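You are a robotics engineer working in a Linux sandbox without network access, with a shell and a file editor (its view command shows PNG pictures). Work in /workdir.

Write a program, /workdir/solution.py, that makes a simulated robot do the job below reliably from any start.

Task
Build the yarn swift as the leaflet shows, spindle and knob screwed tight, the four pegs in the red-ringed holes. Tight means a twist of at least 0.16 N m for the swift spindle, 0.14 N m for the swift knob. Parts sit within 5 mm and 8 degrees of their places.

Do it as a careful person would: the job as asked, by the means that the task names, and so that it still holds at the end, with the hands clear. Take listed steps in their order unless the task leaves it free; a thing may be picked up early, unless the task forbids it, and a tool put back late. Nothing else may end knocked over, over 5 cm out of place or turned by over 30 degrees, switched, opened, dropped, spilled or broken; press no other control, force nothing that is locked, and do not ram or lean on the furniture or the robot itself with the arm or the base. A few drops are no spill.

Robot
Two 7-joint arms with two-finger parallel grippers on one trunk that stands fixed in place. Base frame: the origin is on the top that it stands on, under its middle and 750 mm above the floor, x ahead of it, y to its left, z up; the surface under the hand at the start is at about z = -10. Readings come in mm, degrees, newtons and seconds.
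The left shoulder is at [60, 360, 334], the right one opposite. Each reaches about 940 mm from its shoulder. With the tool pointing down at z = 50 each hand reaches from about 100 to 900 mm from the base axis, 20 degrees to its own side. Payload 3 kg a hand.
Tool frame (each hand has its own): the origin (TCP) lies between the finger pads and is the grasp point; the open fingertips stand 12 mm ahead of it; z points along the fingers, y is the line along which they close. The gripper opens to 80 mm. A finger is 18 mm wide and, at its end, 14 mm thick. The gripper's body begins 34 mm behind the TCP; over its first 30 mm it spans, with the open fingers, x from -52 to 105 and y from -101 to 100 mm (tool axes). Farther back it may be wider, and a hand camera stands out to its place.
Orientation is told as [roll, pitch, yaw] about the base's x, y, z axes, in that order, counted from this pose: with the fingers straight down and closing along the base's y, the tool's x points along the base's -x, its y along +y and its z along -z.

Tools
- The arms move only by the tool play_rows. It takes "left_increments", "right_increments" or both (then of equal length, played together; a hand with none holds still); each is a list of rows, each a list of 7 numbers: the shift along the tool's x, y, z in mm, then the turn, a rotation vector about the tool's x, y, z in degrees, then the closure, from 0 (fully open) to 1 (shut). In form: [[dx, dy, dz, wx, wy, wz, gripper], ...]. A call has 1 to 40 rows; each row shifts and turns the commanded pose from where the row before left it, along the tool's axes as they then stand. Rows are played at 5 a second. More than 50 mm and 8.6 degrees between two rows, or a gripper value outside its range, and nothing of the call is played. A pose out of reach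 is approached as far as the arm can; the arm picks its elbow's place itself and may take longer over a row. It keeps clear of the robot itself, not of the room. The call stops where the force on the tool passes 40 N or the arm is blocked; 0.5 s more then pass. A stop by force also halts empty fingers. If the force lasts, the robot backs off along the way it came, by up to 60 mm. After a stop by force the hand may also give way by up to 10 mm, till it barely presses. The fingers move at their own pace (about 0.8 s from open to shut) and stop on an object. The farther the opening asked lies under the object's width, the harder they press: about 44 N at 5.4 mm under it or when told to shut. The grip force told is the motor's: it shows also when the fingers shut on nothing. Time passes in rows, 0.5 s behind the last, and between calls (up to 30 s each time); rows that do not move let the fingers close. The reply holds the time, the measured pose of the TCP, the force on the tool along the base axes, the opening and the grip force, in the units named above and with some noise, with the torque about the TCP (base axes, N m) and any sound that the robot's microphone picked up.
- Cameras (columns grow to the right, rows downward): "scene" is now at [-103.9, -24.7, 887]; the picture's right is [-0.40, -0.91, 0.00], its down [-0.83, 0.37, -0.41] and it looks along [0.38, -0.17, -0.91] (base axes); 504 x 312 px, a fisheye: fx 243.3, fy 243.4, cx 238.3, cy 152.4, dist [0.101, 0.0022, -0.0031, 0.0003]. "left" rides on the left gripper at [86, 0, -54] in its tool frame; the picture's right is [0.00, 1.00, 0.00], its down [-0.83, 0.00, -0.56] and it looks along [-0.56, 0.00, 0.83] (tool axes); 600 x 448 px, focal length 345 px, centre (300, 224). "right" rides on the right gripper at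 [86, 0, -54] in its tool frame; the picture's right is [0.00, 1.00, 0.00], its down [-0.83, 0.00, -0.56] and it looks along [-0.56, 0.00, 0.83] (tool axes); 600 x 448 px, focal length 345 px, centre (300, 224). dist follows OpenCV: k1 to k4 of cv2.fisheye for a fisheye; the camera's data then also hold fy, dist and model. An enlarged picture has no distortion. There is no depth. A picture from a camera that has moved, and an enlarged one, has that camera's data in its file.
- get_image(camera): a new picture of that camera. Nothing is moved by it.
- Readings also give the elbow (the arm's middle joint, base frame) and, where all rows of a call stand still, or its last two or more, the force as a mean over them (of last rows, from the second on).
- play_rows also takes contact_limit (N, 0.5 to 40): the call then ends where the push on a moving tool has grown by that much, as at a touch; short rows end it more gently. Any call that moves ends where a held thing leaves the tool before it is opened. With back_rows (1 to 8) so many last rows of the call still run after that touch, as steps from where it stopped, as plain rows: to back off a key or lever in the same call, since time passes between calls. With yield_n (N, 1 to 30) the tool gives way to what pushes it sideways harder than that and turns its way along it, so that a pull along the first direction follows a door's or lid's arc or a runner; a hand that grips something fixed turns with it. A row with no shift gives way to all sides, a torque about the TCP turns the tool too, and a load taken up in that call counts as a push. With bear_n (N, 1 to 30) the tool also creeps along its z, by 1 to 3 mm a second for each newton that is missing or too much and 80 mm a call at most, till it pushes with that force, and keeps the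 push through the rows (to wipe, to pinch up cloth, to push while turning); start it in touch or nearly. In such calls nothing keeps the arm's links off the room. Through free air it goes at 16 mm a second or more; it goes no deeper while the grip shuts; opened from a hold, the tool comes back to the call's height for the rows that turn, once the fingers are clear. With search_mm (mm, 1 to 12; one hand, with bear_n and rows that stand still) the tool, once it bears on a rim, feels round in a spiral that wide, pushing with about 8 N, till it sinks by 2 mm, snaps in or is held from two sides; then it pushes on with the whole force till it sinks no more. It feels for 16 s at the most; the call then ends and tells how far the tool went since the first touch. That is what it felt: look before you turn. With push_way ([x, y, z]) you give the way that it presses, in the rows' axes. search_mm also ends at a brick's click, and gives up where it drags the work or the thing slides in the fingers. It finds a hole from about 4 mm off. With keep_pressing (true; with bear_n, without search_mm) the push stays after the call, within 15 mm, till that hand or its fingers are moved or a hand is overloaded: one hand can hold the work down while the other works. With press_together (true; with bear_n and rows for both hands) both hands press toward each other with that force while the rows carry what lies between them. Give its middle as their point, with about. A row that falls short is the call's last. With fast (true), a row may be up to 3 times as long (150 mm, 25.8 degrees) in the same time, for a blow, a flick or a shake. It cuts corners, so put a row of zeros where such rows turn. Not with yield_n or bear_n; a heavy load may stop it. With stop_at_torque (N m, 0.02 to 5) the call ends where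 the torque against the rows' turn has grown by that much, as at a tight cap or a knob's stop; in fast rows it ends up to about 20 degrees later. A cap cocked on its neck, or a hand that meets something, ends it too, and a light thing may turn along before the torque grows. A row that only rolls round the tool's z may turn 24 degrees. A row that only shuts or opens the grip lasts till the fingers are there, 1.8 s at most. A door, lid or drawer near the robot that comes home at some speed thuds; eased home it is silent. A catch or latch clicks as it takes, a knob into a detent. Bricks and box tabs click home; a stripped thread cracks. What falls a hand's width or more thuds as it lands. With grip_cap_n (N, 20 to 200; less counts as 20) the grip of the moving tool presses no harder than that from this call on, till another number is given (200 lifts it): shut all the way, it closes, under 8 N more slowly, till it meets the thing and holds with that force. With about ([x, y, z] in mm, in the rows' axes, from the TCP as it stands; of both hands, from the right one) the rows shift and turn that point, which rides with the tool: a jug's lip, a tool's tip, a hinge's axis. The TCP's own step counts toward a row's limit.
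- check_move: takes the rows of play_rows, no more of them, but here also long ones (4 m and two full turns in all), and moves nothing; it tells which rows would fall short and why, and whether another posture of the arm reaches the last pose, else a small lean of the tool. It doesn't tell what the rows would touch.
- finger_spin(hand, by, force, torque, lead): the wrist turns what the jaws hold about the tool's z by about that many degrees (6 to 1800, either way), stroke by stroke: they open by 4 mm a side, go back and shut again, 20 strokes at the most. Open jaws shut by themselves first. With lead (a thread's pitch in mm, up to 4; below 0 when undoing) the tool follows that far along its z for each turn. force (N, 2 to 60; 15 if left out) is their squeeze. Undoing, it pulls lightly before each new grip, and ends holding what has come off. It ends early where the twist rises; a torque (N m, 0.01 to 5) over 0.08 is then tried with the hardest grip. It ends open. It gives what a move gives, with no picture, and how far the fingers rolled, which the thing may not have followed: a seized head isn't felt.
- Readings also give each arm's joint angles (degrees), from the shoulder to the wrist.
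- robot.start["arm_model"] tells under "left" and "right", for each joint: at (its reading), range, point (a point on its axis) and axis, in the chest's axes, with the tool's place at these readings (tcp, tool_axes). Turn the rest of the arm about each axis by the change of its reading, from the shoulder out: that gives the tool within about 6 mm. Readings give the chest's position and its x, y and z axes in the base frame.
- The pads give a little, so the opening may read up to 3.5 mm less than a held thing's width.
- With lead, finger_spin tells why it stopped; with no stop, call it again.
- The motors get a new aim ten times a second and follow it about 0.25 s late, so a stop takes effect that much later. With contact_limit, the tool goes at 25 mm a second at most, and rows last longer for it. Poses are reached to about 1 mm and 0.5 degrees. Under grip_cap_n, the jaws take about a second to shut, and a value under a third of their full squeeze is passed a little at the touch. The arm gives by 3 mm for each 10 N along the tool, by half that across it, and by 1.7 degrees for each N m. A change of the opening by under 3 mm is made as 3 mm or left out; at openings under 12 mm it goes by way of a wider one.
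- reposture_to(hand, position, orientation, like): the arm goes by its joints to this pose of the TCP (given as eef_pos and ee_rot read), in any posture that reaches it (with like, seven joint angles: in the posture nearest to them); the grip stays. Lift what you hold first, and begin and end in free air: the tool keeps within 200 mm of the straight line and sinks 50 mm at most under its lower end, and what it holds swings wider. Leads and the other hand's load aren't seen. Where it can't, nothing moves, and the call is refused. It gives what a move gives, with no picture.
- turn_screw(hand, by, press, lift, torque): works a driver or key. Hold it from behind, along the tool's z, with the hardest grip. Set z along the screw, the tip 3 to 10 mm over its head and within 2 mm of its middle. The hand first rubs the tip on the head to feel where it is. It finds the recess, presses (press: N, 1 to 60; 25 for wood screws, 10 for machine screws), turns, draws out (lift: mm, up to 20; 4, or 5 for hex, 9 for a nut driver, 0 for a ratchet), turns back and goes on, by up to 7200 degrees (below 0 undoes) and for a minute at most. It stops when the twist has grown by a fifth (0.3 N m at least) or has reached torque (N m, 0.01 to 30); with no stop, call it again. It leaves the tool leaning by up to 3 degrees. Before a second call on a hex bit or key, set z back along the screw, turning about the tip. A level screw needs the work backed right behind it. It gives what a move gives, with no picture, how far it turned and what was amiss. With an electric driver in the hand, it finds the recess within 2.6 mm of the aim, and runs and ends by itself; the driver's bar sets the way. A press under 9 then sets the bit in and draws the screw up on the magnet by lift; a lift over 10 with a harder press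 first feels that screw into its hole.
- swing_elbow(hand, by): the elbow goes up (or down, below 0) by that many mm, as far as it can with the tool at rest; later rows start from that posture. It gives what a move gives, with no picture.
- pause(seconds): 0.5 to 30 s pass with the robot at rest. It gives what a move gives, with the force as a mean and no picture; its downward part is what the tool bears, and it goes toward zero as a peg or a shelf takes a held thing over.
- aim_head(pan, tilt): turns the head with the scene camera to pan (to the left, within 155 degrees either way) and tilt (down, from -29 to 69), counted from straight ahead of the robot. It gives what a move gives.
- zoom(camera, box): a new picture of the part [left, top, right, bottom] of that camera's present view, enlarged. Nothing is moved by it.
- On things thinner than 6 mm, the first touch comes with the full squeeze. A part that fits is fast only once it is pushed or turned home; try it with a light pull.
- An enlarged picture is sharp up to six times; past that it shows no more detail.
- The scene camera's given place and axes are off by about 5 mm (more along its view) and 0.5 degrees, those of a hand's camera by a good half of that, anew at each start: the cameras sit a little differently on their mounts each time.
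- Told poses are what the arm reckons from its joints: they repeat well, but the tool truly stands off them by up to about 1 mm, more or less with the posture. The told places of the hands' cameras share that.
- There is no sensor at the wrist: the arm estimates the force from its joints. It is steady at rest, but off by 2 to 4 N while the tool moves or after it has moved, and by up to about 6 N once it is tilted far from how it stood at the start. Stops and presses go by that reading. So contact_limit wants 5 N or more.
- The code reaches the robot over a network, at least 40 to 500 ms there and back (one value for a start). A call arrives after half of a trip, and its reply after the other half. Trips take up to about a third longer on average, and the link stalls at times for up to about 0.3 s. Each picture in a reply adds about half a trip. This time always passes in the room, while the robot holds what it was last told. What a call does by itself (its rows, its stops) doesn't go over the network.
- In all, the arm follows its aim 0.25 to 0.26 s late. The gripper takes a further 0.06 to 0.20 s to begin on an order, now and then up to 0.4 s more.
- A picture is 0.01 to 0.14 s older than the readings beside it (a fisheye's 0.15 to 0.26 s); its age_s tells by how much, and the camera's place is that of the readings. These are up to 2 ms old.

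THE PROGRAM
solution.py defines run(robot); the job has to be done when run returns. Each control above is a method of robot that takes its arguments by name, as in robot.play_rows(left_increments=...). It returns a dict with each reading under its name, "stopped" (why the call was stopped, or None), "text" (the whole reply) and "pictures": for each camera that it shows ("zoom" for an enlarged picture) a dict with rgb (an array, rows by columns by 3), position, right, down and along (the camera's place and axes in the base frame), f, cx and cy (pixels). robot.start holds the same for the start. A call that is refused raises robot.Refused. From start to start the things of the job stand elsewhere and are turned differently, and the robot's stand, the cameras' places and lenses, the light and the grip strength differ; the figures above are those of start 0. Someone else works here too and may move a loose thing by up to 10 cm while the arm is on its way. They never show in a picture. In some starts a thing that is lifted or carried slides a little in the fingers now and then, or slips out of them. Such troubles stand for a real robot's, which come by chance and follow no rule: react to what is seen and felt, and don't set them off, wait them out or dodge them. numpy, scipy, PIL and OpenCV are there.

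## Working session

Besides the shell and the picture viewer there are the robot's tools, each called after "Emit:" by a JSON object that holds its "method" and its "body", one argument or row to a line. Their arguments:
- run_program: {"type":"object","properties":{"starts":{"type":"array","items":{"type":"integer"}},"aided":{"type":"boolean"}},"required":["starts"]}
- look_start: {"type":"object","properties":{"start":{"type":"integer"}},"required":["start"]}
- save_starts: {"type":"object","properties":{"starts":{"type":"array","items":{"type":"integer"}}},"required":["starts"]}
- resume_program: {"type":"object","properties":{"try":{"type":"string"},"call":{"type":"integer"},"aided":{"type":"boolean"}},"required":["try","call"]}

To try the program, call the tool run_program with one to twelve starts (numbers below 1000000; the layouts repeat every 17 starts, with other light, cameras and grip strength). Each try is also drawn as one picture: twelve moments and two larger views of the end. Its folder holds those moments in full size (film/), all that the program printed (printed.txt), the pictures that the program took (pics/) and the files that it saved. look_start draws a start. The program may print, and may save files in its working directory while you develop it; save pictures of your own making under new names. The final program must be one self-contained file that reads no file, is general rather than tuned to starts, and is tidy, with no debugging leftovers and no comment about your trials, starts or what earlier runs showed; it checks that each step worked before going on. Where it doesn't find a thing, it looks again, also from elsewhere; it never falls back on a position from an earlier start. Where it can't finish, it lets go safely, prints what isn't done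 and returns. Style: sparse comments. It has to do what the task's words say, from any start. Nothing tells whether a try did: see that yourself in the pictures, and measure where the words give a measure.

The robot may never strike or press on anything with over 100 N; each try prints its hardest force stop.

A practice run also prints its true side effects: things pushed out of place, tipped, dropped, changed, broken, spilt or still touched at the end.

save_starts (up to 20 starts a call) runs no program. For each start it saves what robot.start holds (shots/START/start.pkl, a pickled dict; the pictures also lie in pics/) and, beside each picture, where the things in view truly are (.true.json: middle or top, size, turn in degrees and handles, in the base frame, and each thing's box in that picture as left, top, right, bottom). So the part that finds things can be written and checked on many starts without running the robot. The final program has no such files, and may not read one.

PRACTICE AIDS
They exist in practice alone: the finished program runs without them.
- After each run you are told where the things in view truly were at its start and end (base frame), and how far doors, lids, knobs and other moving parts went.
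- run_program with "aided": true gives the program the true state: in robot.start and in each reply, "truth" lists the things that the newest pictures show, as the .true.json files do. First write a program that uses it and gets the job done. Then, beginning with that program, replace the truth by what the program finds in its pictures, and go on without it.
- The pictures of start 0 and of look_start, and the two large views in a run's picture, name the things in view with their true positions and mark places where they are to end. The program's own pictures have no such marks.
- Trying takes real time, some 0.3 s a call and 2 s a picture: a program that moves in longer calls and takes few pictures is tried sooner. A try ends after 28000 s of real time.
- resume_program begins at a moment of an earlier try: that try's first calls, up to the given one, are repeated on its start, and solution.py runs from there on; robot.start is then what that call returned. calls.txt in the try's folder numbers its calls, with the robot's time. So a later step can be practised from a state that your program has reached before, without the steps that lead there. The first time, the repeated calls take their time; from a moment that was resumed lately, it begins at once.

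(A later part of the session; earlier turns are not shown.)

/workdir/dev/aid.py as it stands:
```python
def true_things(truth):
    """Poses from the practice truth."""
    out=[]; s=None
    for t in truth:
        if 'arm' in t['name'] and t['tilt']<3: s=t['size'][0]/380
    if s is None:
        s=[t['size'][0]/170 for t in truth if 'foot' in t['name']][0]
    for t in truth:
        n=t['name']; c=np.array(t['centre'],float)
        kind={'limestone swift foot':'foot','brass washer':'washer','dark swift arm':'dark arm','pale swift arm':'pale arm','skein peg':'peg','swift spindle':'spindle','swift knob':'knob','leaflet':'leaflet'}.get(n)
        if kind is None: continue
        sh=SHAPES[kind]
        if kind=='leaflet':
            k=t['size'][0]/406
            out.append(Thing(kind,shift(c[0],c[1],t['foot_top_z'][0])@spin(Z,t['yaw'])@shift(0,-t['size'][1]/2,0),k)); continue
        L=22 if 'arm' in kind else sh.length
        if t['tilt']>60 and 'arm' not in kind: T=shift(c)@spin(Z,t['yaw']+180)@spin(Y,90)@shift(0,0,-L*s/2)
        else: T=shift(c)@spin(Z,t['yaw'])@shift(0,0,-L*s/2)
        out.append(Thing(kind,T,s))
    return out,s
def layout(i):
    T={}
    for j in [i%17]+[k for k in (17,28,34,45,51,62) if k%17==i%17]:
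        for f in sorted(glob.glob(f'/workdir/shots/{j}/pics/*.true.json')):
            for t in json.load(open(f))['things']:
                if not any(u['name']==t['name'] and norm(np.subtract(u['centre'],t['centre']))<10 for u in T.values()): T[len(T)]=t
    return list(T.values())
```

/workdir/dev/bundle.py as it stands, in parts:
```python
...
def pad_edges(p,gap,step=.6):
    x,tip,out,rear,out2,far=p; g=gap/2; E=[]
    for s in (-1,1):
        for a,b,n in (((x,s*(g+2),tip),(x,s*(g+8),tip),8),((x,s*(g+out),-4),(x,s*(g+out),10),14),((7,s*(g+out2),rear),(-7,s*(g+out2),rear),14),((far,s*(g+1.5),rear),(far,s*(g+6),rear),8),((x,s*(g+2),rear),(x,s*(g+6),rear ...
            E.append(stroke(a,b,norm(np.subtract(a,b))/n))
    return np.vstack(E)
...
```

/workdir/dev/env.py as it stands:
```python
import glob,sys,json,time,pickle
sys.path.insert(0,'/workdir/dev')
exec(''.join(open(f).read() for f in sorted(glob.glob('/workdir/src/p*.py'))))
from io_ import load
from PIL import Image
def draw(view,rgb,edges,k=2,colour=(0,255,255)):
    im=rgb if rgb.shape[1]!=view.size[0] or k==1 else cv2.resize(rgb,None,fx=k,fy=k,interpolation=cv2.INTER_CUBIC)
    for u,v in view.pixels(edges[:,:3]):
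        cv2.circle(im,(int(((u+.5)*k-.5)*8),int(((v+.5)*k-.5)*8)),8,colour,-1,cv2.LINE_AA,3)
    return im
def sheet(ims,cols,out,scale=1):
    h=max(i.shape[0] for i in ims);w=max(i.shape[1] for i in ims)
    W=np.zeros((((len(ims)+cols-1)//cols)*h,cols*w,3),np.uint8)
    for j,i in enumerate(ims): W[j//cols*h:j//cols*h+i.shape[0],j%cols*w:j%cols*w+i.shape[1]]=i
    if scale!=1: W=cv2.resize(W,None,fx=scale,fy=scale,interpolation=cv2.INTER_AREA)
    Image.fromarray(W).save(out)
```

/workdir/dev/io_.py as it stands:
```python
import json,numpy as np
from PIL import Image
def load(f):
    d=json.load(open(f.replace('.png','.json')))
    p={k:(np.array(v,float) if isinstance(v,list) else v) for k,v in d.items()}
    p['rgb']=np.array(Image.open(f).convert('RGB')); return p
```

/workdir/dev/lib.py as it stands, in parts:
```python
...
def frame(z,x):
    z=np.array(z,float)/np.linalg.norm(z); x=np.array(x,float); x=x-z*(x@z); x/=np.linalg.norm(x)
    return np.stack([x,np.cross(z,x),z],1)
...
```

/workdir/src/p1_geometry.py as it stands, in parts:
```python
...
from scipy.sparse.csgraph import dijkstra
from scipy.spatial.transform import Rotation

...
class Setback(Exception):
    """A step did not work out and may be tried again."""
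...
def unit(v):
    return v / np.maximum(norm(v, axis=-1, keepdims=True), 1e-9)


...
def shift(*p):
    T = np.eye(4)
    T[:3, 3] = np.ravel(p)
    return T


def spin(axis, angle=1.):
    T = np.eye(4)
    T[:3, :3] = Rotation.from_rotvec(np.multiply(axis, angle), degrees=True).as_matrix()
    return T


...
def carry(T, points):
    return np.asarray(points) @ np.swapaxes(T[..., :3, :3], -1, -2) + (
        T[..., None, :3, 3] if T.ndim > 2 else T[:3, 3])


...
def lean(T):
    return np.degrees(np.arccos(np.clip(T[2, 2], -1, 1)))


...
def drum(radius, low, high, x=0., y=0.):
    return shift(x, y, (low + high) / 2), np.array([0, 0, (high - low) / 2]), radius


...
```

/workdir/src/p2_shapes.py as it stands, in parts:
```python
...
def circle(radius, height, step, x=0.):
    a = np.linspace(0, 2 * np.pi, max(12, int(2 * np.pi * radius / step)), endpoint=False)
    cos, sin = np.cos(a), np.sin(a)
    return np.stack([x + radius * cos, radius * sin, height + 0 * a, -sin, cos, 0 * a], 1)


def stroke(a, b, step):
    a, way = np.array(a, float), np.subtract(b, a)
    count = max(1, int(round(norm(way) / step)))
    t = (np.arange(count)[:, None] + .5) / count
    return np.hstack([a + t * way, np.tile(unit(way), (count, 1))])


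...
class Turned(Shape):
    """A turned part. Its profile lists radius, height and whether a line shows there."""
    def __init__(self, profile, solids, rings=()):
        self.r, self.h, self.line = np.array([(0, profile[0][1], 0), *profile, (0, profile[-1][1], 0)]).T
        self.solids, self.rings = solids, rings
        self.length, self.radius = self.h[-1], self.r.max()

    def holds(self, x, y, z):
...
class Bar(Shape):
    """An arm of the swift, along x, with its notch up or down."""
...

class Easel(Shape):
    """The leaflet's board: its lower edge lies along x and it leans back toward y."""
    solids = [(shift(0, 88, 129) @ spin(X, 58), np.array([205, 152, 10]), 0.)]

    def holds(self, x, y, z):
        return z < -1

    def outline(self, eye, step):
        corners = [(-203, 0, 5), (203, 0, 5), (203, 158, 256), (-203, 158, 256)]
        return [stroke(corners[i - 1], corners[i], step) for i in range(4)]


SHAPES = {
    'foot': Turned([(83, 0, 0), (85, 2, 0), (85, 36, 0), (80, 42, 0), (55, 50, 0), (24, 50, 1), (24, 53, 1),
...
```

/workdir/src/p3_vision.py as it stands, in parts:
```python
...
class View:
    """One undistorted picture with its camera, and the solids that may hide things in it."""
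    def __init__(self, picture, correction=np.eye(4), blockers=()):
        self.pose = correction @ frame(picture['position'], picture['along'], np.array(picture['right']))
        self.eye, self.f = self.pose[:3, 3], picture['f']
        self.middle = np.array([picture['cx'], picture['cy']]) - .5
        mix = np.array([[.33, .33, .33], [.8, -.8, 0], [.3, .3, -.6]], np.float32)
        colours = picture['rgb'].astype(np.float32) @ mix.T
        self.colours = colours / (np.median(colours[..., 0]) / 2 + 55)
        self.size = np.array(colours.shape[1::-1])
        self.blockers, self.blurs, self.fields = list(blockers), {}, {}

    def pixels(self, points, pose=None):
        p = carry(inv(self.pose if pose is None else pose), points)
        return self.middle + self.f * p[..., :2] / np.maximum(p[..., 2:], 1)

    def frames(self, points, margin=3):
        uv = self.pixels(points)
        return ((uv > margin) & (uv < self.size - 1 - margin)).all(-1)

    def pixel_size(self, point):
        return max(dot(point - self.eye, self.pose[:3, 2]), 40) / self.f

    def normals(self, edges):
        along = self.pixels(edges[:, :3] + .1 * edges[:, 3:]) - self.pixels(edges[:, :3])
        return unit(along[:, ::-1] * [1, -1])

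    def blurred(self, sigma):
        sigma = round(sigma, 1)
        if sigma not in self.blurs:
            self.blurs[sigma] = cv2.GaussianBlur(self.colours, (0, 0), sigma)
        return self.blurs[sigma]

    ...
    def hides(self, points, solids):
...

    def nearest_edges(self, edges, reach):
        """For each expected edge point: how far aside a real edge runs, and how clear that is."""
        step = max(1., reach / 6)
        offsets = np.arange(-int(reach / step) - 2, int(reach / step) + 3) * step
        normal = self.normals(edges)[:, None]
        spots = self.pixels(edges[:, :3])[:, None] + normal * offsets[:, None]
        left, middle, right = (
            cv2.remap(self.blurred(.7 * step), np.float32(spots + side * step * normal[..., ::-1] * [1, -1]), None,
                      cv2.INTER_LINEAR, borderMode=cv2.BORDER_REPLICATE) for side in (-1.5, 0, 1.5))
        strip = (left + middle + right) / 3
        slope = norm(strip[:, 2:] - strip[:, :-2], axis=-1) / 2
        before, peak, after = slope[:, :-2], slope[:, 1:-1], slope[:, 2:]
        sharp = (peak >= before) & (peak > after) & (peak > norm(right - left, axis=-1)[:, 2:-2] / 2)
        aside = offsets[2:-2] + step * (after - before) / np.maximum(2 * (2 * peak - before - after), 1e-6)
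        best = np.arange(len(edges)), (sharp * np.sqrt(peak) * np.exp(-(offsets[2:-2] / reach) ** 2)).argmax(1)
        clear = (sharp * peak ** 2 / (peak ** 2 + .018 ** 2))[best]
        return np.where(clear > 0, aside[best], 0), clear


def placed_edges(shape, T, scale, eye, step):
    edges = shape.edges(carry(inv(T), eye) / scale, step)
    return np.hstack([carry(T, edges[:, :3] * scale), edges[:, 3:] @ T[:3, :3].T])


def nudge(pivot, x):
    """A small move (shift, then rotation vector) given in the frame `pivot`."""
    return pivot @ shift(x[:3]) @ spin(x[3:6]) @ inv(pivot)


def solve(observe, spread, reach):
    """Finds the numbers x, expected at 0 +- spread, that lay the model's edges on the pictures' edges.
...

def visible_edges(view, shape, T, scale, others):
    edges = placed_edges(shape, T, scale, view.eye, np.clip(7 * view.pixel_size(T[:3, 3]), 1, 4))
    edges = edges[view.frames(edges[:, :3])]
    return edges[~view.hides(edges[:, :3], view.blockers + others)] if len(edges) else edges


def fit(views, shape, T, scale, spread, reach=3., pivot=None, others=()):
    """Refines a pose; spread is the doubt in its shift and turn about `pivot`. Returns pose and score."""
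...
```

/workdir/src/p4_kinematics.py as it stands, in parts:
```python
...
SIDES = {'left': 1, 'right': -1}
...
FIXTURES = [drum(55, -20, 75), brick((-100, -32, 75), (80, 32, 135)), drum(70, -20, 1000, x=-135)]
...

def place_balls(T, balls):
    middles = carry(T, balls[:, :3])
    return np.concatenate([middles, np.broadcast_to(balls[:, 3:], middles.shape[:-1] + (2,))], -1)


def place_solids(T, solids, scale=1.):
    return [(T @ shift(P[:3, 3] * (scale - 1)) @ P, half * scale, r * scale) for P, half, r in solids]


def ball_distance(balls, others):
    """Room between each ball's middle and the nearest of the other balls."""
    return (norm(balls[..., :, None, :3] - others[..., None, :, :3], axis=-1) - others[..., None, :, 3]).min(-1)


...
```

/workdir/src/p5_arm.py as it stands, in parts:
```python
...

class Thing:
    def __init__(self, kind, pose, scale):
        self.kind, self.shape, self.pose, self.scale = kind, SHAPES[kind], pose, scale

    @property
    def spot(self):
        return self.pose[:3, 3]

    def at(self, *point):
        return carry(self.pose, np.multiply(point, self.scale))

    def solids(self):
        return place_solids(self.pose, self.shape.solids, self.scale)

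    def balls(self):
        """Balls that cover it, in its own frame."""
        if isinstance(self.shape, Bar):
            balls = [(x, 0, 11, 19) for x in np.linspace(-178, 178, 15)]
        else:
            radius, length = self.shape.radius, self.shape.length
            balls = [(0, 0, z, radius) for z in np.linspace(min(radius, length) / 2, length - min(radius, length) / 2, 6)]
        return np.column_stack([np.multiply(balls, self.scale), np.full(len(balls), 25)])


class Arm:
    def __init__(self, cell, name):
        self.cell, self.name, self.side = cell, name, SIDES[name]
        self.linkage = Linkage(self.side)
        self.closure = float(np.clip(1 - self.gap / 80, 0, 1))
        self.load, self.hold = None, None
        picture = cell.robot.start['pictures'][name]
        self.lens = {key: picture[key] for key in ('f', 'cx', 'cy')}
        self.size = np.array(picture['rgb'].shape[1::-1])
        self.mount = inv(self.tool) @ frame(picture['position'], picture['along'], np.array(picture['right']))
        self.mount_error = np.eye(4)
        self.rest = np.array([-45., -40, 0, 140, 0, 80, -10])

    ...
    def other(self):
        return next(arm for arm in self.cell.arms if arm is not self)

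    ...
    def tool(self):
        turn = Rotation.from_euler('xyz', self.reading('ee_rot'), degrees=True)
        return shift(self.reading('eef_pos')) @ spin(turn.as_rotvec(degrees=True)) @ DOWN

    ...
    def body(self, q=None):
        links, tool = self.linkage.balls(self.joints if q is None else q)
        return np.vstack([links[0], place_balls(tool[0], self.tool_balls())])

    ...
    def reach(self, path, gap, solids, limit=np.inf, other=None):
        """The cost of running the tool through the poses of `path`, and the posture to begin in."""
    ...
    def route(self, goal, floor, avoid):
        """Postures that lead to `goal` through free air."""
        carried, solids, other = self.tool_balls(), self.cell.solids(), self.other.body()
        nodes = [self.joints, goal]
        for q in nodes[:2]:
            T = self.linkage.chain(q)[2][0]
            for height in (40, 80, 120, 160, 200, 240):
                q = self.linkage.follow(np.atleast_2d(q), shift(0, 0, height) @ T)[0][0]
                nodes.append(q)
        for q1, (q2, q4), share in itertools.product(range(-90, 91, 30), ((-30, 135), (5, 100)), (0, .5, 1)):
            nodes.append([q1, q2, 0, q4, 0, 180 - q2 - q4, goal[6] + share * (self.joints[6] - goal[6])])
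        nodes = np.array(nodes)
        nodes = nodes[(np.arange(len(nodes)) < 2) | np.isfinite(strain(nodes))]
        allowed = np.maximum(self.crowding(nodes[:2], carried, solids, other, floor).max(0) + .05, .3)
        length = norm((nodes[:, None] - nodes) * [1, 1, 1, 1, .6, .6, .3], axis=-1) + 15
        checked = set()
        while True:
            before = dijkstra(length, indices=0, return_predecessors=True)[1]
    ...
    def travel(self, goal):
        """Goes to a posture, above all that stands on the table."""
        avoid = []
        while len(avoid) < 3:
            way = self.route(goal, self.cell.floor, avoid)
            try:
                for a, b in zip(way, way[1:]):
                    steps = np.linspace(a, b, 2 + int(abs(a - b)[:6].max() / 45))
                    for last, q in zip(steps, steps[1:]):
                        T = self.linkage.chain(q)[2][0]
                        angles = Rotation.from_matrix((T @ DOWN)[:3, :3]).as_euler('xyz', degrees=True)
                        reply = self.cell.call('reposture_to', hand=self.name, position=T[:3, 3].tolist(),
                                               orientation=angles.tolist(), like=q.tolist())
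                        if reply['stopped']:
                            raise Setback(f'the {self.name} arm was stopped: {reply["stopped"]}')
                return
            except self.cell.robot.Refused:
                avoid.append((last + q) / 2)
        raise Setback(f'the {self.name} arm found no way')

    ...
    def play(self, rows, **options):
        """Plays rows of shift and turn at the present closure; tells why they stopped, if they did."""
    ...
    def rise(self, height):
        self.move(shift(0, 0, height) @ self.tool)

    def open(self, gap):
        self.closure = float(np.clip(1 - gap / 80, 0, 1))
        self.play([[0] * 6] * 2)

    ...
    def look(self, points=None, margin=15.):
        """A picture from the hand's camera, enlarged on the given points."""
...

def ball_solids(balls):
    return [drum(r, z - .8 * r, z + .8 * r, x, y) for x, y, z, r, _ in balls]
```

```bash
cd /workdir/src && python3 - <<'E'
s=open('p2_shapes.py').read()
a=s.index("SHAPES = {")
s=s[:a]+'''PEG_TOP = [(9, 16, 1), (9, 21, 0), (6.5, 29, 0), (6.5, 99.8, 0), (9.3, 108.1, 0), (6, 116, 1)]
PEG_SOLIDS = [drum(9, 16, 24), drum(6.5, 0, 116), drum(9.3, 104, 114)]
STANDS = {'washer on block': [drum(32, -24, -16), drum(14, -24, 0), drum(6, 0, 8)], 'peg in block': [drum(38, -5, 16)]}
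SHAPES = {
    'foot': Turned([(83, 0, 0), (84.9, 1.7, 0), (84.8, 31, 0), (81.8, 36, 0), (60.6, 49.7, 0), (21.8, 52.3, 1),
                    (21.8, 55.7, 1), (4.9, 56, 0), (4.9, 67, 0), (4.2, 67.7, 0), (3.9, 69.8, 1)],
                   [drum(85, 0, 38), drum(70, 0, 48), drum(22, 0, 55), drum(5, 0, 70)]),
    'spindle': Turned([(16, 0, 1), (16, 16, 1), (18, 24.8, 0), (18, 60, 0), (13.1, 68.2, 0), (18, 78, 0),
                       (18, 85.2, 1), (5.9, 85.3, 0), (5.9, 113.2, 1), (4, 113.4, 0), (4, 123.5, 0), (3.3, 125, 1)],
                      [drum(18, 0, 85), drum(6, 0, 125)]),
    'washer': Turned([(28, 0, 1), (28, 4, 1)], [drum(28, 0, 4)], rings=[(6.5, 4)]),
    'washer on block': Turned([(31.3, -24, 0), (32, -23.2, 0), (32, -16.6, 0), (31, -16, 0), (14, -16, 0), (14, 0, 0),
                               (28, 0, 1), (28, 4, 1)], [drum(28, 0, 4)] + STANDS['washer on block'], rings=[(6.5, 4)]),
    'knob': Turned([(11, 0, 1), (11, 13, 0), (15.9, 17.1, 0), (15.9, 28.7, 0), (14.3, 31.7, 0), (6, 36, 0)],
                   [drum(11, 0, 36), drum(16, 15, 33)]),
    'peg': Turned([(3.5, 0, 0), (5, 2.5, 0), (5, 16, 0)] + PEG_TOP, PEG_SOLIDS),
    'peg in block': Turned(PEG_TOP, PEG_SOLIDS + STANDS['peg in block']),
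    'ring': Turned([(10.5, 21.9, 0), (10.5, 22, 1)], [], rings=[(5.6, 22)]),
    'dark arm': Bar(notch_up=True),
    'pale arm': Bar(notch_up=False),
    'leaflet': Easel(),
}


def lying(radius, middle):
    return shift(0, 0, radius) @ spin(Y, 90) @ shift(0, 0, -middle)


# The ways in which a thing can rest on the table, the usual one first:
# its shape, its pose, the step of the turns to try, and the slack of the search.
RESTS = {
    'foot': [('foot', np.eye(4), 360, 3.)],
    'washer': [('washer on block', shift(0, 0, 24), 360, 2.), ('washer', np.eye(4), 360, 2.)],
    'knob': [('knob', np.eye(4), 360, 2.), ('knob', lying(16, 20), 20, 2.)],
    'spindle': [('spindle', lying(18, 55), 7.5, 3.), ('spindle', np.eye(4), 360, 2.)],
    'peg': [('peg in block', shift(0, 0, 5), 360, 1.6), ('peg', lying(9.2, 58), 6, 2.5)],
    'leaflet': [('leaflet', np.eye(4), 5, 12.)],
}
for _kind in ('dark arm', 'pale arm'):
    RESTS[_kind] = [(_kind, shift(-140, 0, 0), 2, 3.), (_kind, shift(0, 11, 15) @ spin(X, 90), 3, 5.),
                    (_kind, shift(0, 0, 22) @ spin(X, 180), 3, 5.)]


def scaled(T, scale):
    return shift(T[:3, 3] * (scale - 1)) @ T


def place_solids(T, solids, scale=1.):
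    return [(T @ scaled(P, scale), half * scale, r * scale) for P, half, r in solids]


class Thing:
    def __init__(self, kind, form, pose, scale):
        self.kind, self.form, self.pose, self.scale = kind, form, pose, scale
        self.score = 0.

    @property
    def shape(self):
        return SHAPES[self.form]

    @property
    def spot(self):
        return self.pose[:3, 3]

    @property
    def middle(self):
        return carry(self.pose, self.balls()[:, :3].mean(0))

    def at(self, *point):
        return carry(self.pose, np.multiply(point, self.scale))

    def solids(self):
        return place_solids(self.pose, self.shape.solids, self.scale)

    def edges(self, eye, step, move=np.eye(4)):
        T = move @ self.pose
        edges = self.shape.edges(carry(inv(T), eye) / self.scale, step)
        return np.hstack([carry(T, edges[:, :3] * self.scale), edges[:, 3:] @ T[:3, :3].T])

    def balls(self):
        """Balls that cover it, in its own frame."""
        if isinstance(self.shape, Turned):
            radius, low, high = self.shape.r.max(), self.shape.h[0], self.shape.h[-1]
            end = min(radius, high - low) / 2
            balls = [(0, 0, z, radius) for z in np.linspace(low + end, high - end, 6)]
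        else:
            balls = [(x, 0, 11, 19) for x in np.linspace(-178, 178, 15)]
        return np.column_stack([np.multiply(balls, self.scale), np.full(len(balls), 25)])

'''
s=s.replace("        self.length, self.radius = self.h[-1], self.r.max()\n","")
open('p2_shapes.py','w').write(s)

s=open('p4_kinematics.py').read()
a=s.index("def place_solids"); b=s.index("def ball_distance")
s=s[:a]+'''def ball_solids(balls):
    return [drum(r, z - .8 * r, z + .8 * r, x, y) for x, y, z, r, _ in balls]


'''+s[b:]
a=s.index("def place_balls")
s=s[:a]+'''def pad_edges(gap):
    """The edges of the dark finger pads that the hand's camera sees, in the tool's frame."""
    lines = [((8.8, 2, 9.6), (8.8, 8, 9.6)), ((8.8, 9.36, -4), (8.8, 9.36, 8)), ((8.8, 2, -5.46), (8.8, 6, -5.46)),
             ((7, 8.17, -5.46), (-7, 8.17, -5.46)), ((-8.7, 1.5, -5.46), (-8.7, 6.5, -5.46))]
    return np.vstack([stroke(*(np.add(line, (0, gap / 2, 0)) * (1, side, 1)), .6) for line in lines for side in (-1, 1)])


'''+s[a:]
open('p4_kinematics.py','w').write(s)

s=open('p5_arm.py').read()
a=s.index("class Thing:"); b=s.index("class Arm:")
s=s[:a]+s[b:]
s=s[:s.index("\ndef ball_solids")]
s=s.replace("np.array([-45., -40, 0, 140, 0, 80, -10])","np.array([-28., -22, 0, 125, 0, 62, -10])")
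s=s.replace("range(-90, 91, 30), ((-30, 135), (5, 100))","range(-30, 91, 30), ((-35, 138), (-10, 118))")
s=s.replace("""raise Setback(f'the {self.name} arm was stopped: {reply["stopped"]}')
                return
""","""raise Setback(f'the {self.name} arm was stopped: {reply["stopped"]}')
                self.play([[0] * 6])
                return
""")
open('p5_arm.py','w').write(s)

s=open('p3_vision.py').read()
a=s.index("def placed_edges"); b=s.index("def nudge")
s=s[:a]+s[b:]
s=s.replace('''    def nearest_edges(self''','''    def expected_edges(self, thing, solids, move=np.eye(4)):
        edges = thing.edges(self.eye, np.clip(7 * self.pixel_size(thing.spot), 1, 4), move)
        edges = edges[self.frames(edges[:, :3])]
        return edges[~self.hides(edges[:, :3], self.blockers + solids)] if len(edges) else edges

    def colour(self, points):
        """Median brightness, redness and yellowness at those of the points that are in the picture."""
        u, v = np.round(self.pixels(points[self.frames(points)])).astype(int).T
        return np.median(self.blurred(1)[v, u], axis=0) if len(u) else np.zeros(3)

    def nearest_edges(self''')
a=s.index("def visible_edges")
s=s[:a]+'''def fit(view, things, spread, reach, pivot=None, solids=()):
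    """The move that lays the things on their picture, and its score.

    spread is the doubt in their shift and turn about `pivot`; solids may hide them.
    """
    pivot = shift(things[0].middle) if pivot is None else pivot

    def observe(x):
        move = nudge(pivot, x)
        edges = np.vstack([view.expected_edges(thing, [*solids] + place_solids(
            move, [solid for other in things if other is not thing for solid in other.solids()]), move) for thing in things])
        yield view, edges, lambda y: view.pixels(carry(nudge(pivot, y) @ inv(move), edges[:, :3]))

    x, score = solve(observe, spread, reach)
    return nudge(pivot, x), score


def search(view, thing, turns, spots, slack, count):
    """The most promising moves of a thing, from the origin to one of the spots and by one of the turns."""
    best, which = np.full(len(spots), -1.), np.zeros(len(spots))
    tiles = np.unique(np.floor(spots[:, :2] / (.2 * view.eye[2] + 15 * slack)), axis=0, return_inverse=True)[1].ravel()
    for members in (np.flatnonzero(tiles == i) for i in np.unique(tiles)):
        middle = spots[members].mean(0)
        moves = np.float32((spots[members] - middle) @ view.pose[:3, :3])
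        field = view.field(slack / view.pixel_size(middle + thing.spot))
        for turn in turns:
            edges = thing.edges(view.eye, 2.5 * slack, shift(middle) @ spin(Z, turn))
            edges = edges[::max(1, len(edges) // 50)]
            p = np.float32(carry(inv(view.pose), edges[:, :3]))
            zoom = np.float32(view.f) / np.maximum(p[:, 2] + moves[:, 2:], 1)
            u, v = ((p[:, i] + moves[:, i:i + 1]) * zoom + np.float32(view.middle[i]) for i in (0, 1))
            nu, nv = view.normals(edges).T
            wanted = np.float32(np.stack([nu * nu - nv * nv, 2 * nu * nv], 1)).ravel()
            score = cv2.remap(field, u, v, cv2.INTER_LINEAR).reshape(len(members), -1) @ wanted / len(edges)
            better = score > best[members]
            best[members[better]], which[members[better]] = score[better], turn
    found = []
    while len(found) < count and len(best) and best.max() > .03:
        i = best.argmax()
        found.append(shift(spots[i]) @ spin(Z, which[i]))
        best[norm(spots - spots[i], axis=1) < 5 * slack] = -1
    return found

'''
open('p3_vision.py','w').write(s)
s=open('../dev/aid.py').read()
s=s.replace("Thing(kind,shift(c[0]","Thing(kind,kind,shift(c[0]").replace("out.append(Thing(kind,T,s))","out.append(Thing(kind,{'washer':'washer on block','peg':'peg in block'}.get(kind,kind) if t['tilt']<20 and c[2]<100 else kind,T,s))").replace("sh.length","sh.h[-1]")
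s+='''
def spy_on(c):
    """Saves every enlarged picture with the readings beside it."""
    import os; os.makedirs('d',exist_ok=True)
    call=c.call
    def spy(name,**k):
        r=call(name,**k); spy.calls+=1
        if 'truth' in r: spy.truth=r['truth']
        if name in('zoom','get_image'):
            p=dict(r['pictures']['zoom' if name=='zoom' else k['camera']]); p['rgb']=cv2.imencode('.png',p['rgb'])[1]
            pickle.dump(dict(pic=p,name=name,args=k,tag=spy.tag,readings={a:b for a,b in c.readings.items() if a not in('pictures','truth')},truth=r.get('truth')),open(f'd/{spy.calls:04d}.pkl','wb'))
        return r
    spy.calls=0; spy.tag=''; c.call=spy
    return spy
def shot(f):
    e=pickle.load(open(f,'rb')); e['pic']['rgb']=cv2.imdecode(e['pic']['rgb'],1); return e
'''
open('../dev/aid.py','w').write(s)
E
cat > p6_cell.py <<'E'

# ---------------------------------------------------------------- the robot and what it knows

AREA = np.array([(-100., -740.), (720., 740.)])


class Cell:
    def __init__(self, robot):
        self.robot, self.readings = robot, robot.start
        self.things, self.furniture, self.mirages = [], list(FIXTURES), []
        self.table, self.scale, self.floor = -5., 1., 300.
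        self.arms = [Arm(self, name) for name in SIDES]

    def call(self, name, **arguments):
        reply = getattr(self.robot, name)(**arguments)
        if 'left_eef_pos' in reply:
            self.readings = reply
        return reply

    def solids(self, skip=()):
        skip = [*skip] + [arm.load for arm in self.arms]
        return self.furniture + [solid for thing in self.things if thing not in skip for solid in thing.solids()]

    def park(self):
        for arm in sorted(self.arms, key=lambda arm: -arm.side * arm.tool[1, 3]):
            arm.park()

    def overview(self):
        """The table from the head, put together from enlarged pictures."""
        self.park()
        self.call('aim_head', pan=0, tilt=68)
        whole = self.call('get_image', camera='scene')['pictures']['scene']
        size, middle = np.array(whole['rgb'].shape[1::-1]), np.array([whole['cx'], whole['cy']])
        boxes = [(-.9, -.7, .9, .45)] + [(u - .28, v - .19, u + .28, v + .19) for u in (-.5, .5, 0) for v in (.2, -.15)]
        picture = dict(whole, f=850., cx=850., cy=650., rgb=np.zeros((1050, 1700, 3), np.uint8))
        for box in boxes:
            box = np.clip(middle + whole['f'] * np.reshape(box, (2, 2)), 0, size)
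            part = self.call('zoom', camera='scene', box=np.round(box).astype(int).ravel().tolist())['pictures']['zoom']
            k = picture['f'] / part['f']
            warp = np.array([[k, 0, picture['cx'] - .5 - k * (part['cx'] - .5)], [0, k, picture['cy'] - .5 - k * (part['cy'] - .5)]])
            cv2.warpAffine(part['rgb'], warp, (1700, 1050), picture['rgb'], cv2.INTER_LINEAR, cv2.BORDER_TRANSPARENT)
        return View(picture, blockers=[solid for arm in self.arms for solid in ball_solids(arm.body())])

    def viewpoint(self, arm, point, distance, turns, slants=(34, 20, 8)):
        """The cost and the posture of the best way to aim a hand's camera at a point."""
        best = np.inf, None
        for slant, turn in itertools.product(slants, turns):
            camera = shift(point) @ spin(Z, turn) @ DOWN @ spin(Y, -slant) @ shift(0, 0, -distance) @ spin(Z, 90)
            cost, q = arm.reach([camera @ inv(arm.mount)], arm.gap, self.solids())
            best = min(best, (cost + .2 * abs(slant - slants[0]), q), key=lambda option: option[0])
        return best

E
cat > /workdir/solution.py <<'E'
exec(open('/workdir/dev/env.py').read()); exec(open('/workdir/dev/aid.py').read())
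def run(robot):
    c=Cell(robot); L,R=c.arms; spy=spy_on(c); spy.tag='scene'
    pickle.dump({a.name:a.mount for a in c.arms},open('mount.pkl','wb'))
    for a in c.arms:
        if a.tool[2,3]<340: a.rise(340-a.tool[2,3])
    v=c.overview(); truth=c.call('get_image',camera='scene')['truth']
    c.things,s=true_things(truth); c.scale=s; c.table=[t['foot_top_z'][0] for t in truth if 'foot' in t['name']][0]; c.floor=c.table+140
    foot=[t for t in c.things if t.kind=='foot'][0]
    for a in (R,L):
        a.open(24)
        for k,(yaw,d) in enumerate(((0,260),(120,340),(240,280))):
            cost,q=c.viewpoint(a,foot.at(0,0,45),d,[yaw+e for e in(0,-25,25)])
            if not np.isfinite(cost): print(a.name,yaw,'none'); continue
            a.travel(q); spy.tag='foot'; a.look(foot.at(0,0,35),105)
        spy.tag='pads'; a.look(carry(a.tool,pad_edges(a.gap)[:,:3]),9)
        a.open(80)
        cost,q=c.viewpoint(a,(300,400*a.side,0),480,range(0,360,30),(15,25,34)); a.travel(q); spy.tag='wide'; a.look()
        a.park()
E
```

```text
(no output)
```

Emit:
{"method": "run_program", "body": {
  "starts": [100,101],
  "aided": true
}}

```text
start 100: the program ran to its end; ended at 67 s after 56 calls; force stops 0; side effects: none; picture: runs/019_start100/film.png
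truly, at the start (base frame, mm): limestone swift foot middle [357.0, 243.0, 35.0], turned 98.0 degrees; brass washer middle [350.0, 65.0, 26.0], turned -93.0 degrees; dark swift arm middle [373.0, 382.0, 11.0], turned 5.0 degrees; pale swift arm middle [295.0, 516.0, 11.0], turned -179.0 degrees; skein peg middle [147.0, -7.0, 64.0], turned -79.0 degrees; skein peg middle [157.0, -58.0, 64.0], turned -79.0 degrees; skein peg middle [167.0, -108.0, 64.0], turned -79.0 degrees; skein peg middle [176.0, -159.0, 64.0], turned -79.0 degrees; swift spindle middle [361.0, -59.0, 18.0], turned -107.0 degrees; swift knob middle [196.0, 253.0, 18.0], turned 179.0 degrees; leaflet middle [621.0, -176.0, 126.0], turned -72.0 degrees; washer block middle [350.0, 65.0, 16.0], turned -93.0 degrees; peg block middle [162.0, -83.0, 10.0], turned -79.0 degrees
truly, at the end (base frame, mm): limestone swift foot middle [357.0, 243.0, 35.0], turned 98.0 degrees; brass washer middle [350.0, 65.0, 26.0], turned -93.0 degrees; dark swift arm middle [373.0, 382.0, 11.0], turned 5.0 degrees; pale swift arm middle [295.0, 516.0, 11.0], turned -179.0 degrees; skein peg middle [147.0, -7.0, 64.0], turned -79.0 degrees; skein peg middle [157.0, -58.0, 64.0], turned -79.0 degrees; skein peg middle [167.0, -108.0, 64.0], turned -79.0 degrees; skein peg middle [176.0, -159.0, 64.0], turned -79.0 degrees; swift spindle middle [361.0, -59.0, 18.0], turned -107.0 degrees; swift knob middle [196.0, 253.0, 18.0], turned 179.0 degrees

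start 101: the program ran to its end; ended at 66 s after 55 calls; force stops 0; side effects: none; picture: runs/019_start101/film.png
truly, at the start (base frame, mm): limestone swift foot middle [351.0, 133.0, 32.0], turned 8.0 degrees; brass washer middle [272.0, -21.0, 24.0], turned -96.0 degrees; dark swift arm middle [367.0, 294.0, 9.0], turned -179.0 degrees; pale swift arm middle [455.0, 378.0, 9.0], turned -11.0 degrees; skein peg middle [264.0, -152.0, 60.0], turned -66.0 degrees; skein peg middle [284.0, -197.0, 60.0], turned -66.0 degrees; skein peg middle [304.0, -243.0, 60.0], turned -66.0 degrees; skein peg middle [324.0, -288.0, 60.0], turned -66.0 degrees; swift spindle middle [497.0, -72.0, 16.0], turned -52.0 degrees; swift knob middle [500.0, 80.0, 16.0], turned 65.0 degrees; leaflet middle [705.0, -119.0, 134.0], turned -102.0 degrees; peg block middle [294.0, -220.0, 8.0], turned -66.0 degrees; washer block middle [272.0, -21.0, 14.0], turned -96.0 degrees
truly, at the end (base frame, mm): limestone swift foot middle [351.0, 133.0, 32.0], turned 8.0 degrees; brass washer middle [272.0, -21.0, 24.0], turned -96.0 degrees; dark swift arm middle [367.0, 294.0, 9.0], turned -179.0 degrees; pale swift arm middle [455.0, 378.0, 9.0], turned -11.0 degrees; skein peg middle [264.0, -152.0, 60.0], turned -66.0 degrees; skein peg middle [284.0, -197.0, 60.0], turned -66.0 degrees; skein peg middle [304.0, -243.0, 60.0], turned -66.0 degrees; skein peg middle [324.0, -288.0, 60.0], turned -66.0 degrees; swift spindle middle [497.0, -72.0, 16.0], turned -52.0 degrees; swift knob middle [500.0, 80.0, 16.0], turned 65.0 degrees
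```

```bash
cd /workdir; cat >> dev/aid.py <<'E'
class Replay:
    """Stands in for the robot: gives back the saved pictures of a collecting run in their order."""
    class Refused(Exception): pass
    def __init__(self,run):
        self.shots=[shot(f) for f in sorted(glob.glob(f'/workdir/runs/{run}/d/*.pkl'))]; self.i=0
        self.start=dict(pickle.load(open('/workdir/shots/0/start.pkl','rb')))
        self.truth=[e['truth'] for e in self.shots if e['name']=='get_image'][0]
    def cell(self):
        c=Cell(self); c.readings=self.shots[0]['readings']; c.park=lambda:None; return c
    def aim_head(self,**k): return {}
    def next(self,key):
        self.i+=1; return {'pictures':{key:self.shots[self.i-1]['pic']}}
    def get_image(self,camera): return self.next(camera)
    def zoom(self,**k): return self.next('zoom')
def rgb_of(v):
    mix=np.array([[.33,.33,.33],[.8,-.8,0],[.3,.3,-.6]]); return np.clip(v.colours@inv(mix).T*115,0,255).astype(np.uint8)
E
cat > /tmp/t4.py <<'E'
exec(open('/workdir/dev/env.py').read()); exec(open('/workdir/dev/aid.py').read())
r=Replay('019_start100'); c=r.cell(); v=c.overview(); im=rgb_of(v)
for t in true_things(r.truth)[0]: draw(v,im,v.expected_edges(t,[]),1)
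Image.fromarray(im).save('/tmp/m1.png')
E
python3 /tmp/t4.py; du -sh runs/019_start100/d; python3 - <<'E'
import pickle
for i in (0,1,2,3,4,5,6,7,8,17,28,34):
    p=pickle.load(open(f'/workdir/shots/{i}/start.pkl','rb'))['pictures']; print(i,p['scene'].get('model'),p['scene']['f'],p['scene']['cx'],p['scene']['cy'],p['scene']['rgb'].shape,p['left']['f'],p['right']['f'],p['left']['cx'])
E
```

```text
6.3M	runs/019_start100/d
0 fisheye 243.3 238.3 152.4 (312, 504, 3) 344.6 344.6 300.0
1 fisheye 243.3 238.3 152.4 (312, 504, 3) 344.6 344.6 300.0
2 fisheye 243.3 238.3 152.4 (312, 504, 3) 344.6 344.6 300.0
3 fisheye 243.3 238.3 152.4 (312, 504, 3) 344.6 344.6 300.0
4 fisheye 243.3 238.3 152.4 (312, 504, 3) 344.6 344.6 300.0
5 fisheye 243.3 238.3 152.4 (312, 504, 3) 344.6 344.6 300.0
6 fisheye 243.3 238.3 152.4 (312, 504, 3) 344.6 344.6 300.0
7 fisheye 243.3 238.3 152.4 (312, 504, 3) 344.6 344.6 300.0
8 fisheye 243.3 238.3 152.4 (312, 504, 3) 344.6 344.6 300.0
17 fisheye 243.3 238.3 152.4 (312, 504, 3) 344.6 344.6 300.0
28 fisheye 243.3 238.3 152.4 (312, 504, 3) 344.6 344.6 300.0
34 fisheye 243.3 238.3 152.4 (312, 504, 3) 344.6 344.6 300.0
```

View /tmp/m1.png

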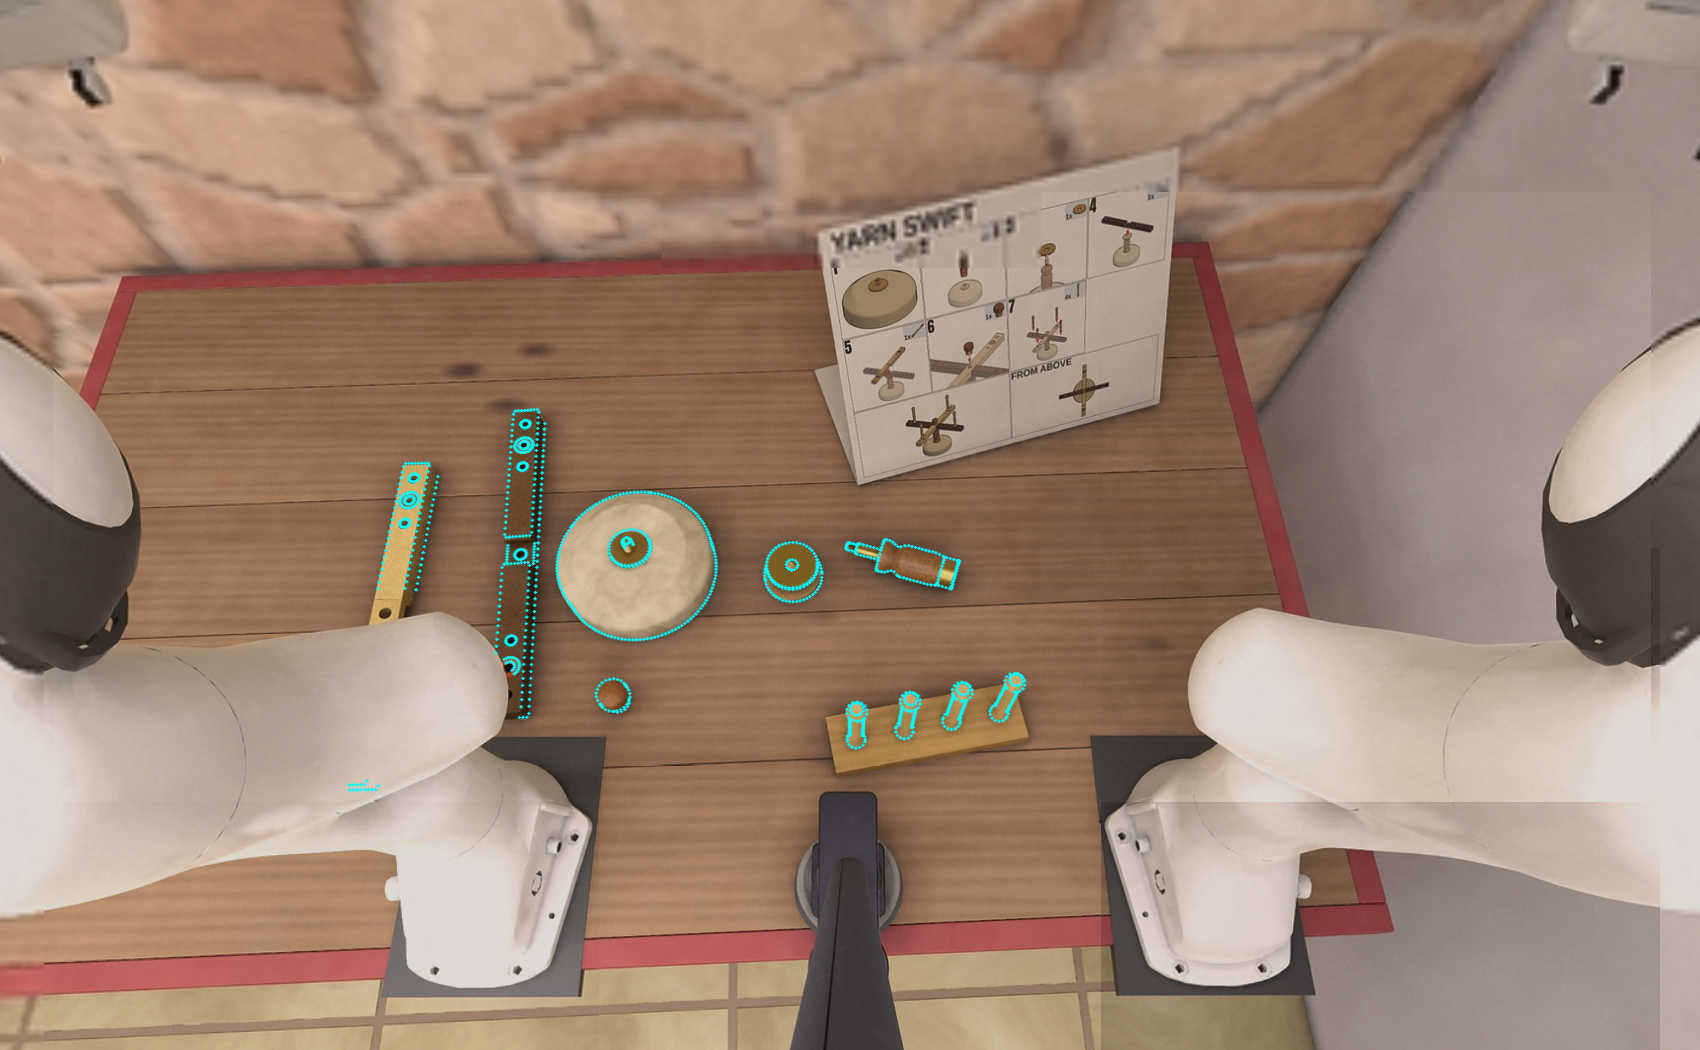

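```bash
cd /workdir/src && python3 - <<'E'
s=open('p2_shapes.py').read()
a=s.index("class Easel"); b=s.index("PEG_TOP =")
s=s[:a]+'''class Tent(Shape):
    """The leaflet's stand: its front edge lies along x and it leans back toward y."""
    solids = [(shift(0, 93 - 42 * side, 125) @ spin(X, 90 - 19 * side), np.array([208, 140, 12]), 0.) for side in (-1, 1)]

    def holds(self, x, y, z):
        return z < -1

    def outline(self, eye, step):
        corners = [(-203, 0, 2), (203, 0, 2), (203, 90, 256), (-203, 90, 256)]
        return [stroke(corners[i - 1], corners[i], step) for i in range(4)]


'''+s[b:]
s=s.replace("Easel()","Tent()")
open('p2_shapes.py','w').write(s)
s=open('p3_vision.py').read()
s=s.replace("""        self.eye, self.f = self.pose[:3, 3], picture['f']
        self.middle = np.array([picture['cx'], picture['cy']]) - .5
""","""        self.f, self.middle = picture['f'], np.array([picture['cx'], picture['cy']]) - .5
""").replace("""    def pixels(self""","""    @property
    def eye(self):
        return self.pose[:3, 3]

    def pixels(self""")
open('p3_vision.py','w').write(s)
s=open('p6_cell.py').read()
s=s.rstrip('\n')+'''

    def refine(self, view, thing, solids, reach):
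        """A copy of a loose thing, moved to where it fits the picture best."""
        tip = 6 if thing.kind == 'knob' and lean(thing.pose) > 45 else 1 if thing.form == 'peg in block' else .1
        move, score = fit(view, [thing], [reach * 2, reach * 2, 1, tip, tip, 4], reach, solids=solids)
        found = Thing(thing.kind, thing.form, move @ thing.pose, thing.scale)
        found.score = score
        return found

    def candidates(self, view, kind, rest, solids, area=AREA, scale=None, count=8):
        """The likeliest places of a kind of thing that rests in a given way, the best first."""
        form, T, step, slack = rest
        scale = scale or self.scale
        coarse, spots = (np.mgrid[area[0, 0]:area[1, 0]:pitch, area[0, 1]:area[1, 1]:pitch, :1].reshape(3, -1).T
                         + self.table * Z for pitch in (20, 1.3 * slack))
        seen = coarse + 12 * Z
        seen = view.frames(seen, -20) & ~view.hides(seen + unit(view.eye - seen) * 15, view.blockers + solids)
        spots = spots[cKDTree(coarse[seen]).query(spots, distance_upper_bound=25)[0] < 25]
        thing = Thing(kind, form, scaled(T, scale), scale)
        if not len(spots):
            return []
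        if isinstance(thing.shape, Bar) and lean(T) < 45:
            rings = [T[:3, 3] for T in search(view, Thing('ring', 'ring', np.eye(4), scale), [0], spots, 2., 40)]
            rings.sort(key=lambda ring: -redness(view, ring + 22 * scale * Z, scale))
            moves = [T for ring in rings[:count // 2 + 1]
                     for T in search(view, thing, np.arange(0, 360, step), ring[None], slack, 1)]
        else:
            moves = search(view, thing, np.arange(0, 360, step), spots, slack, count)
        found = [self.refine(view, Thing(kind, form, move @ thing.pose, scale), solids, 1.5 * slack) for move in moves]
        return sorted(found, key=lambda thing: -thing.score)

'''
open('p6_cell.py','w').write(s)
s=open('p3_vision.py').read()
s=s.replace("def nudge(",'''def redness(view, hole, scale):
    """How much redder it is just round a hole than a little farther out."""
    ring, wood = (view.colour(hole + circle(radius * scale, 0, 3)[:, :3]) for radius in (8.2, 13))
    return (ring[1] - ring[2]) / (ring[0] + .2) - (wood[1] - wood[2]) / (wood[0] + .2)


def nudge(''')
open('p3_vision.py','w').write(s)
s=open('p1_geometry.py').read()
s=s.replace("from scipy.spatial.transform","from scipy.spatial import cKDTree\nfrom scipy.spatial.transform")
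open('p1_geometry.py','w').write(s)
E
cd /workdir; cat > dev/findtest.py <<'E'
exec(open('/workdir/dev/env.py').read()); exec(open('/workdir/dev/aid.py').read())
for run in sys.argv[1:]:
    r=Replay(run); c=r.cell(); v=c.overview(); n=int(run.split('start')[1]); true,s=true_things(layout(n)); c.scale=s
    c.table=[t for t in true if t.kind=='foot'][0].spot[2]; print(run,round(s,3))
    for kind,k in (('leaflet',1),('foot',1),('pale arm',1),('dark arm',1),('washer',1),('spindle',1),('peg',4),('knob',1)):
        t=time.time(); F=c.candidates(v,kind,RESTS[kind][0],c.solids(),scale=1. if kind in('leaflet','foot') else None,count=12 if k>1 else 8); t=time.time()-t
        err=lambda f:min([norm((f.middle-u.middle)[:2]) for u in true if u.kind[-3:]==kind[-3:]]+[999])
        print('  ',kind,'%.1fs'%t,' '.join('%.2f(%.0f)'%(f.score,err(f)) for f in F[:k+3]))
        c.things+=F[:k]
E
python3 dev/findtest.py 019_start100 019_start101; python3 - <<'E'
exec(open('/workdir/dev/env.py').read()); exec(open('/workdir/dev/aid.py').read())
for i in range(17):
    L=layout(i); s=true_things(L)[1]; print(i,round(s,3),[np.round(np.array(t['size'])/s).tolist() for t in L if t['name']=='leaflet'],end='; ')
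E
```

```text
019_start100 1.032
   leaflet 1.5s 0.29(567) 0.26(889) 0.22(643) 0.19(666)
   foot 1.1s 0.35(512) 0.27(493) 0.24(490) 0.21(366)
   pale arm 1.5s 0.77(2) 0.24(477) 0.14(999) 0.13(650)
   dark arm 1.4s 0.83(2) 0.20(643) 0.11(650) 0.11(587)
   washer 0.7s 0.24(661) 0.20(336) 0.18(424) 0.17(394)
   spindle 1.6s 0.44(482) 0.39(473) 0.28(400) 0.27(447)
   peg 0.7s 0.61(319) 0.49(228) 0.46(234) 0.41(455) 0.41(356) 0.41(350) 0.37(452)
   knob 0.3s 0.35(308) 0.31(137) 0.19(328) 0.06(612)
019_start101 0.992
   leaflet 1.2s 0.66(631) 0.37(881) 0.35(519) 0.19(977)
   foot 0.9s 0.42(603) 0.27(418) 0.25(433) 0.23(760)
   pale arm 1.6s 0.78(14) 0.22(601) 0.18(452) 0.18(563)
   dark arm 1.3s 0.62(14) 0.24(561) 0.20(452) 0.12(999)
   washer 0.6s 0.19(346) 0.19(435) 0.17(285) 0.17(340)
   spindle 1.7s 0.41(829) 0.39(784) 0.39(859) 0.39(878)
   peg 0.6s 0.58(829) 0.42(821) 0.39(849) 0.29(858) 0.21(846) 0.17(814) 0.08(423)
   knob 0.4s 0.37(771) 0.36(771) 0.32(545) 0.25(565)
0 1.061 [[408.0, 188.0, 258.0]]; 1 0.929 [[430.0, 197.0, 271.0]]; 2 0.992 [[449.0, 206.0, 283.0]]; 3 0.932 [[429.0, 196.0, 272.0]]; 4 1.084 [[385.0, 176.0, 243.0]]; 5 1.026 [[395.0, 181.0, 249.0]]; 6 0.992 [[444.0, 204.0, 280.0]]; 7 1.053 [[381.0, 175.0, 240.0]]; 8 1.013 [[428.0, 196.0, 270.0]]; 9 0.984 [[455.0, 208.0, 288.0]]; 10 1.013 []; 11 1.008 [[450.0, 206.0, 285.0]]; 12 1.024 [[391.0, 179.0, 247.0]]; 13 0.934 [[485.0, 223.0, 306.0]]; 14 1.018 [[443.0, 203.0, 280.0]]; 15 1.032 [[389.0, 178.0, 245.0]]; 16 0.992 [[433.0, 199.0, 273.0]]; 
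```

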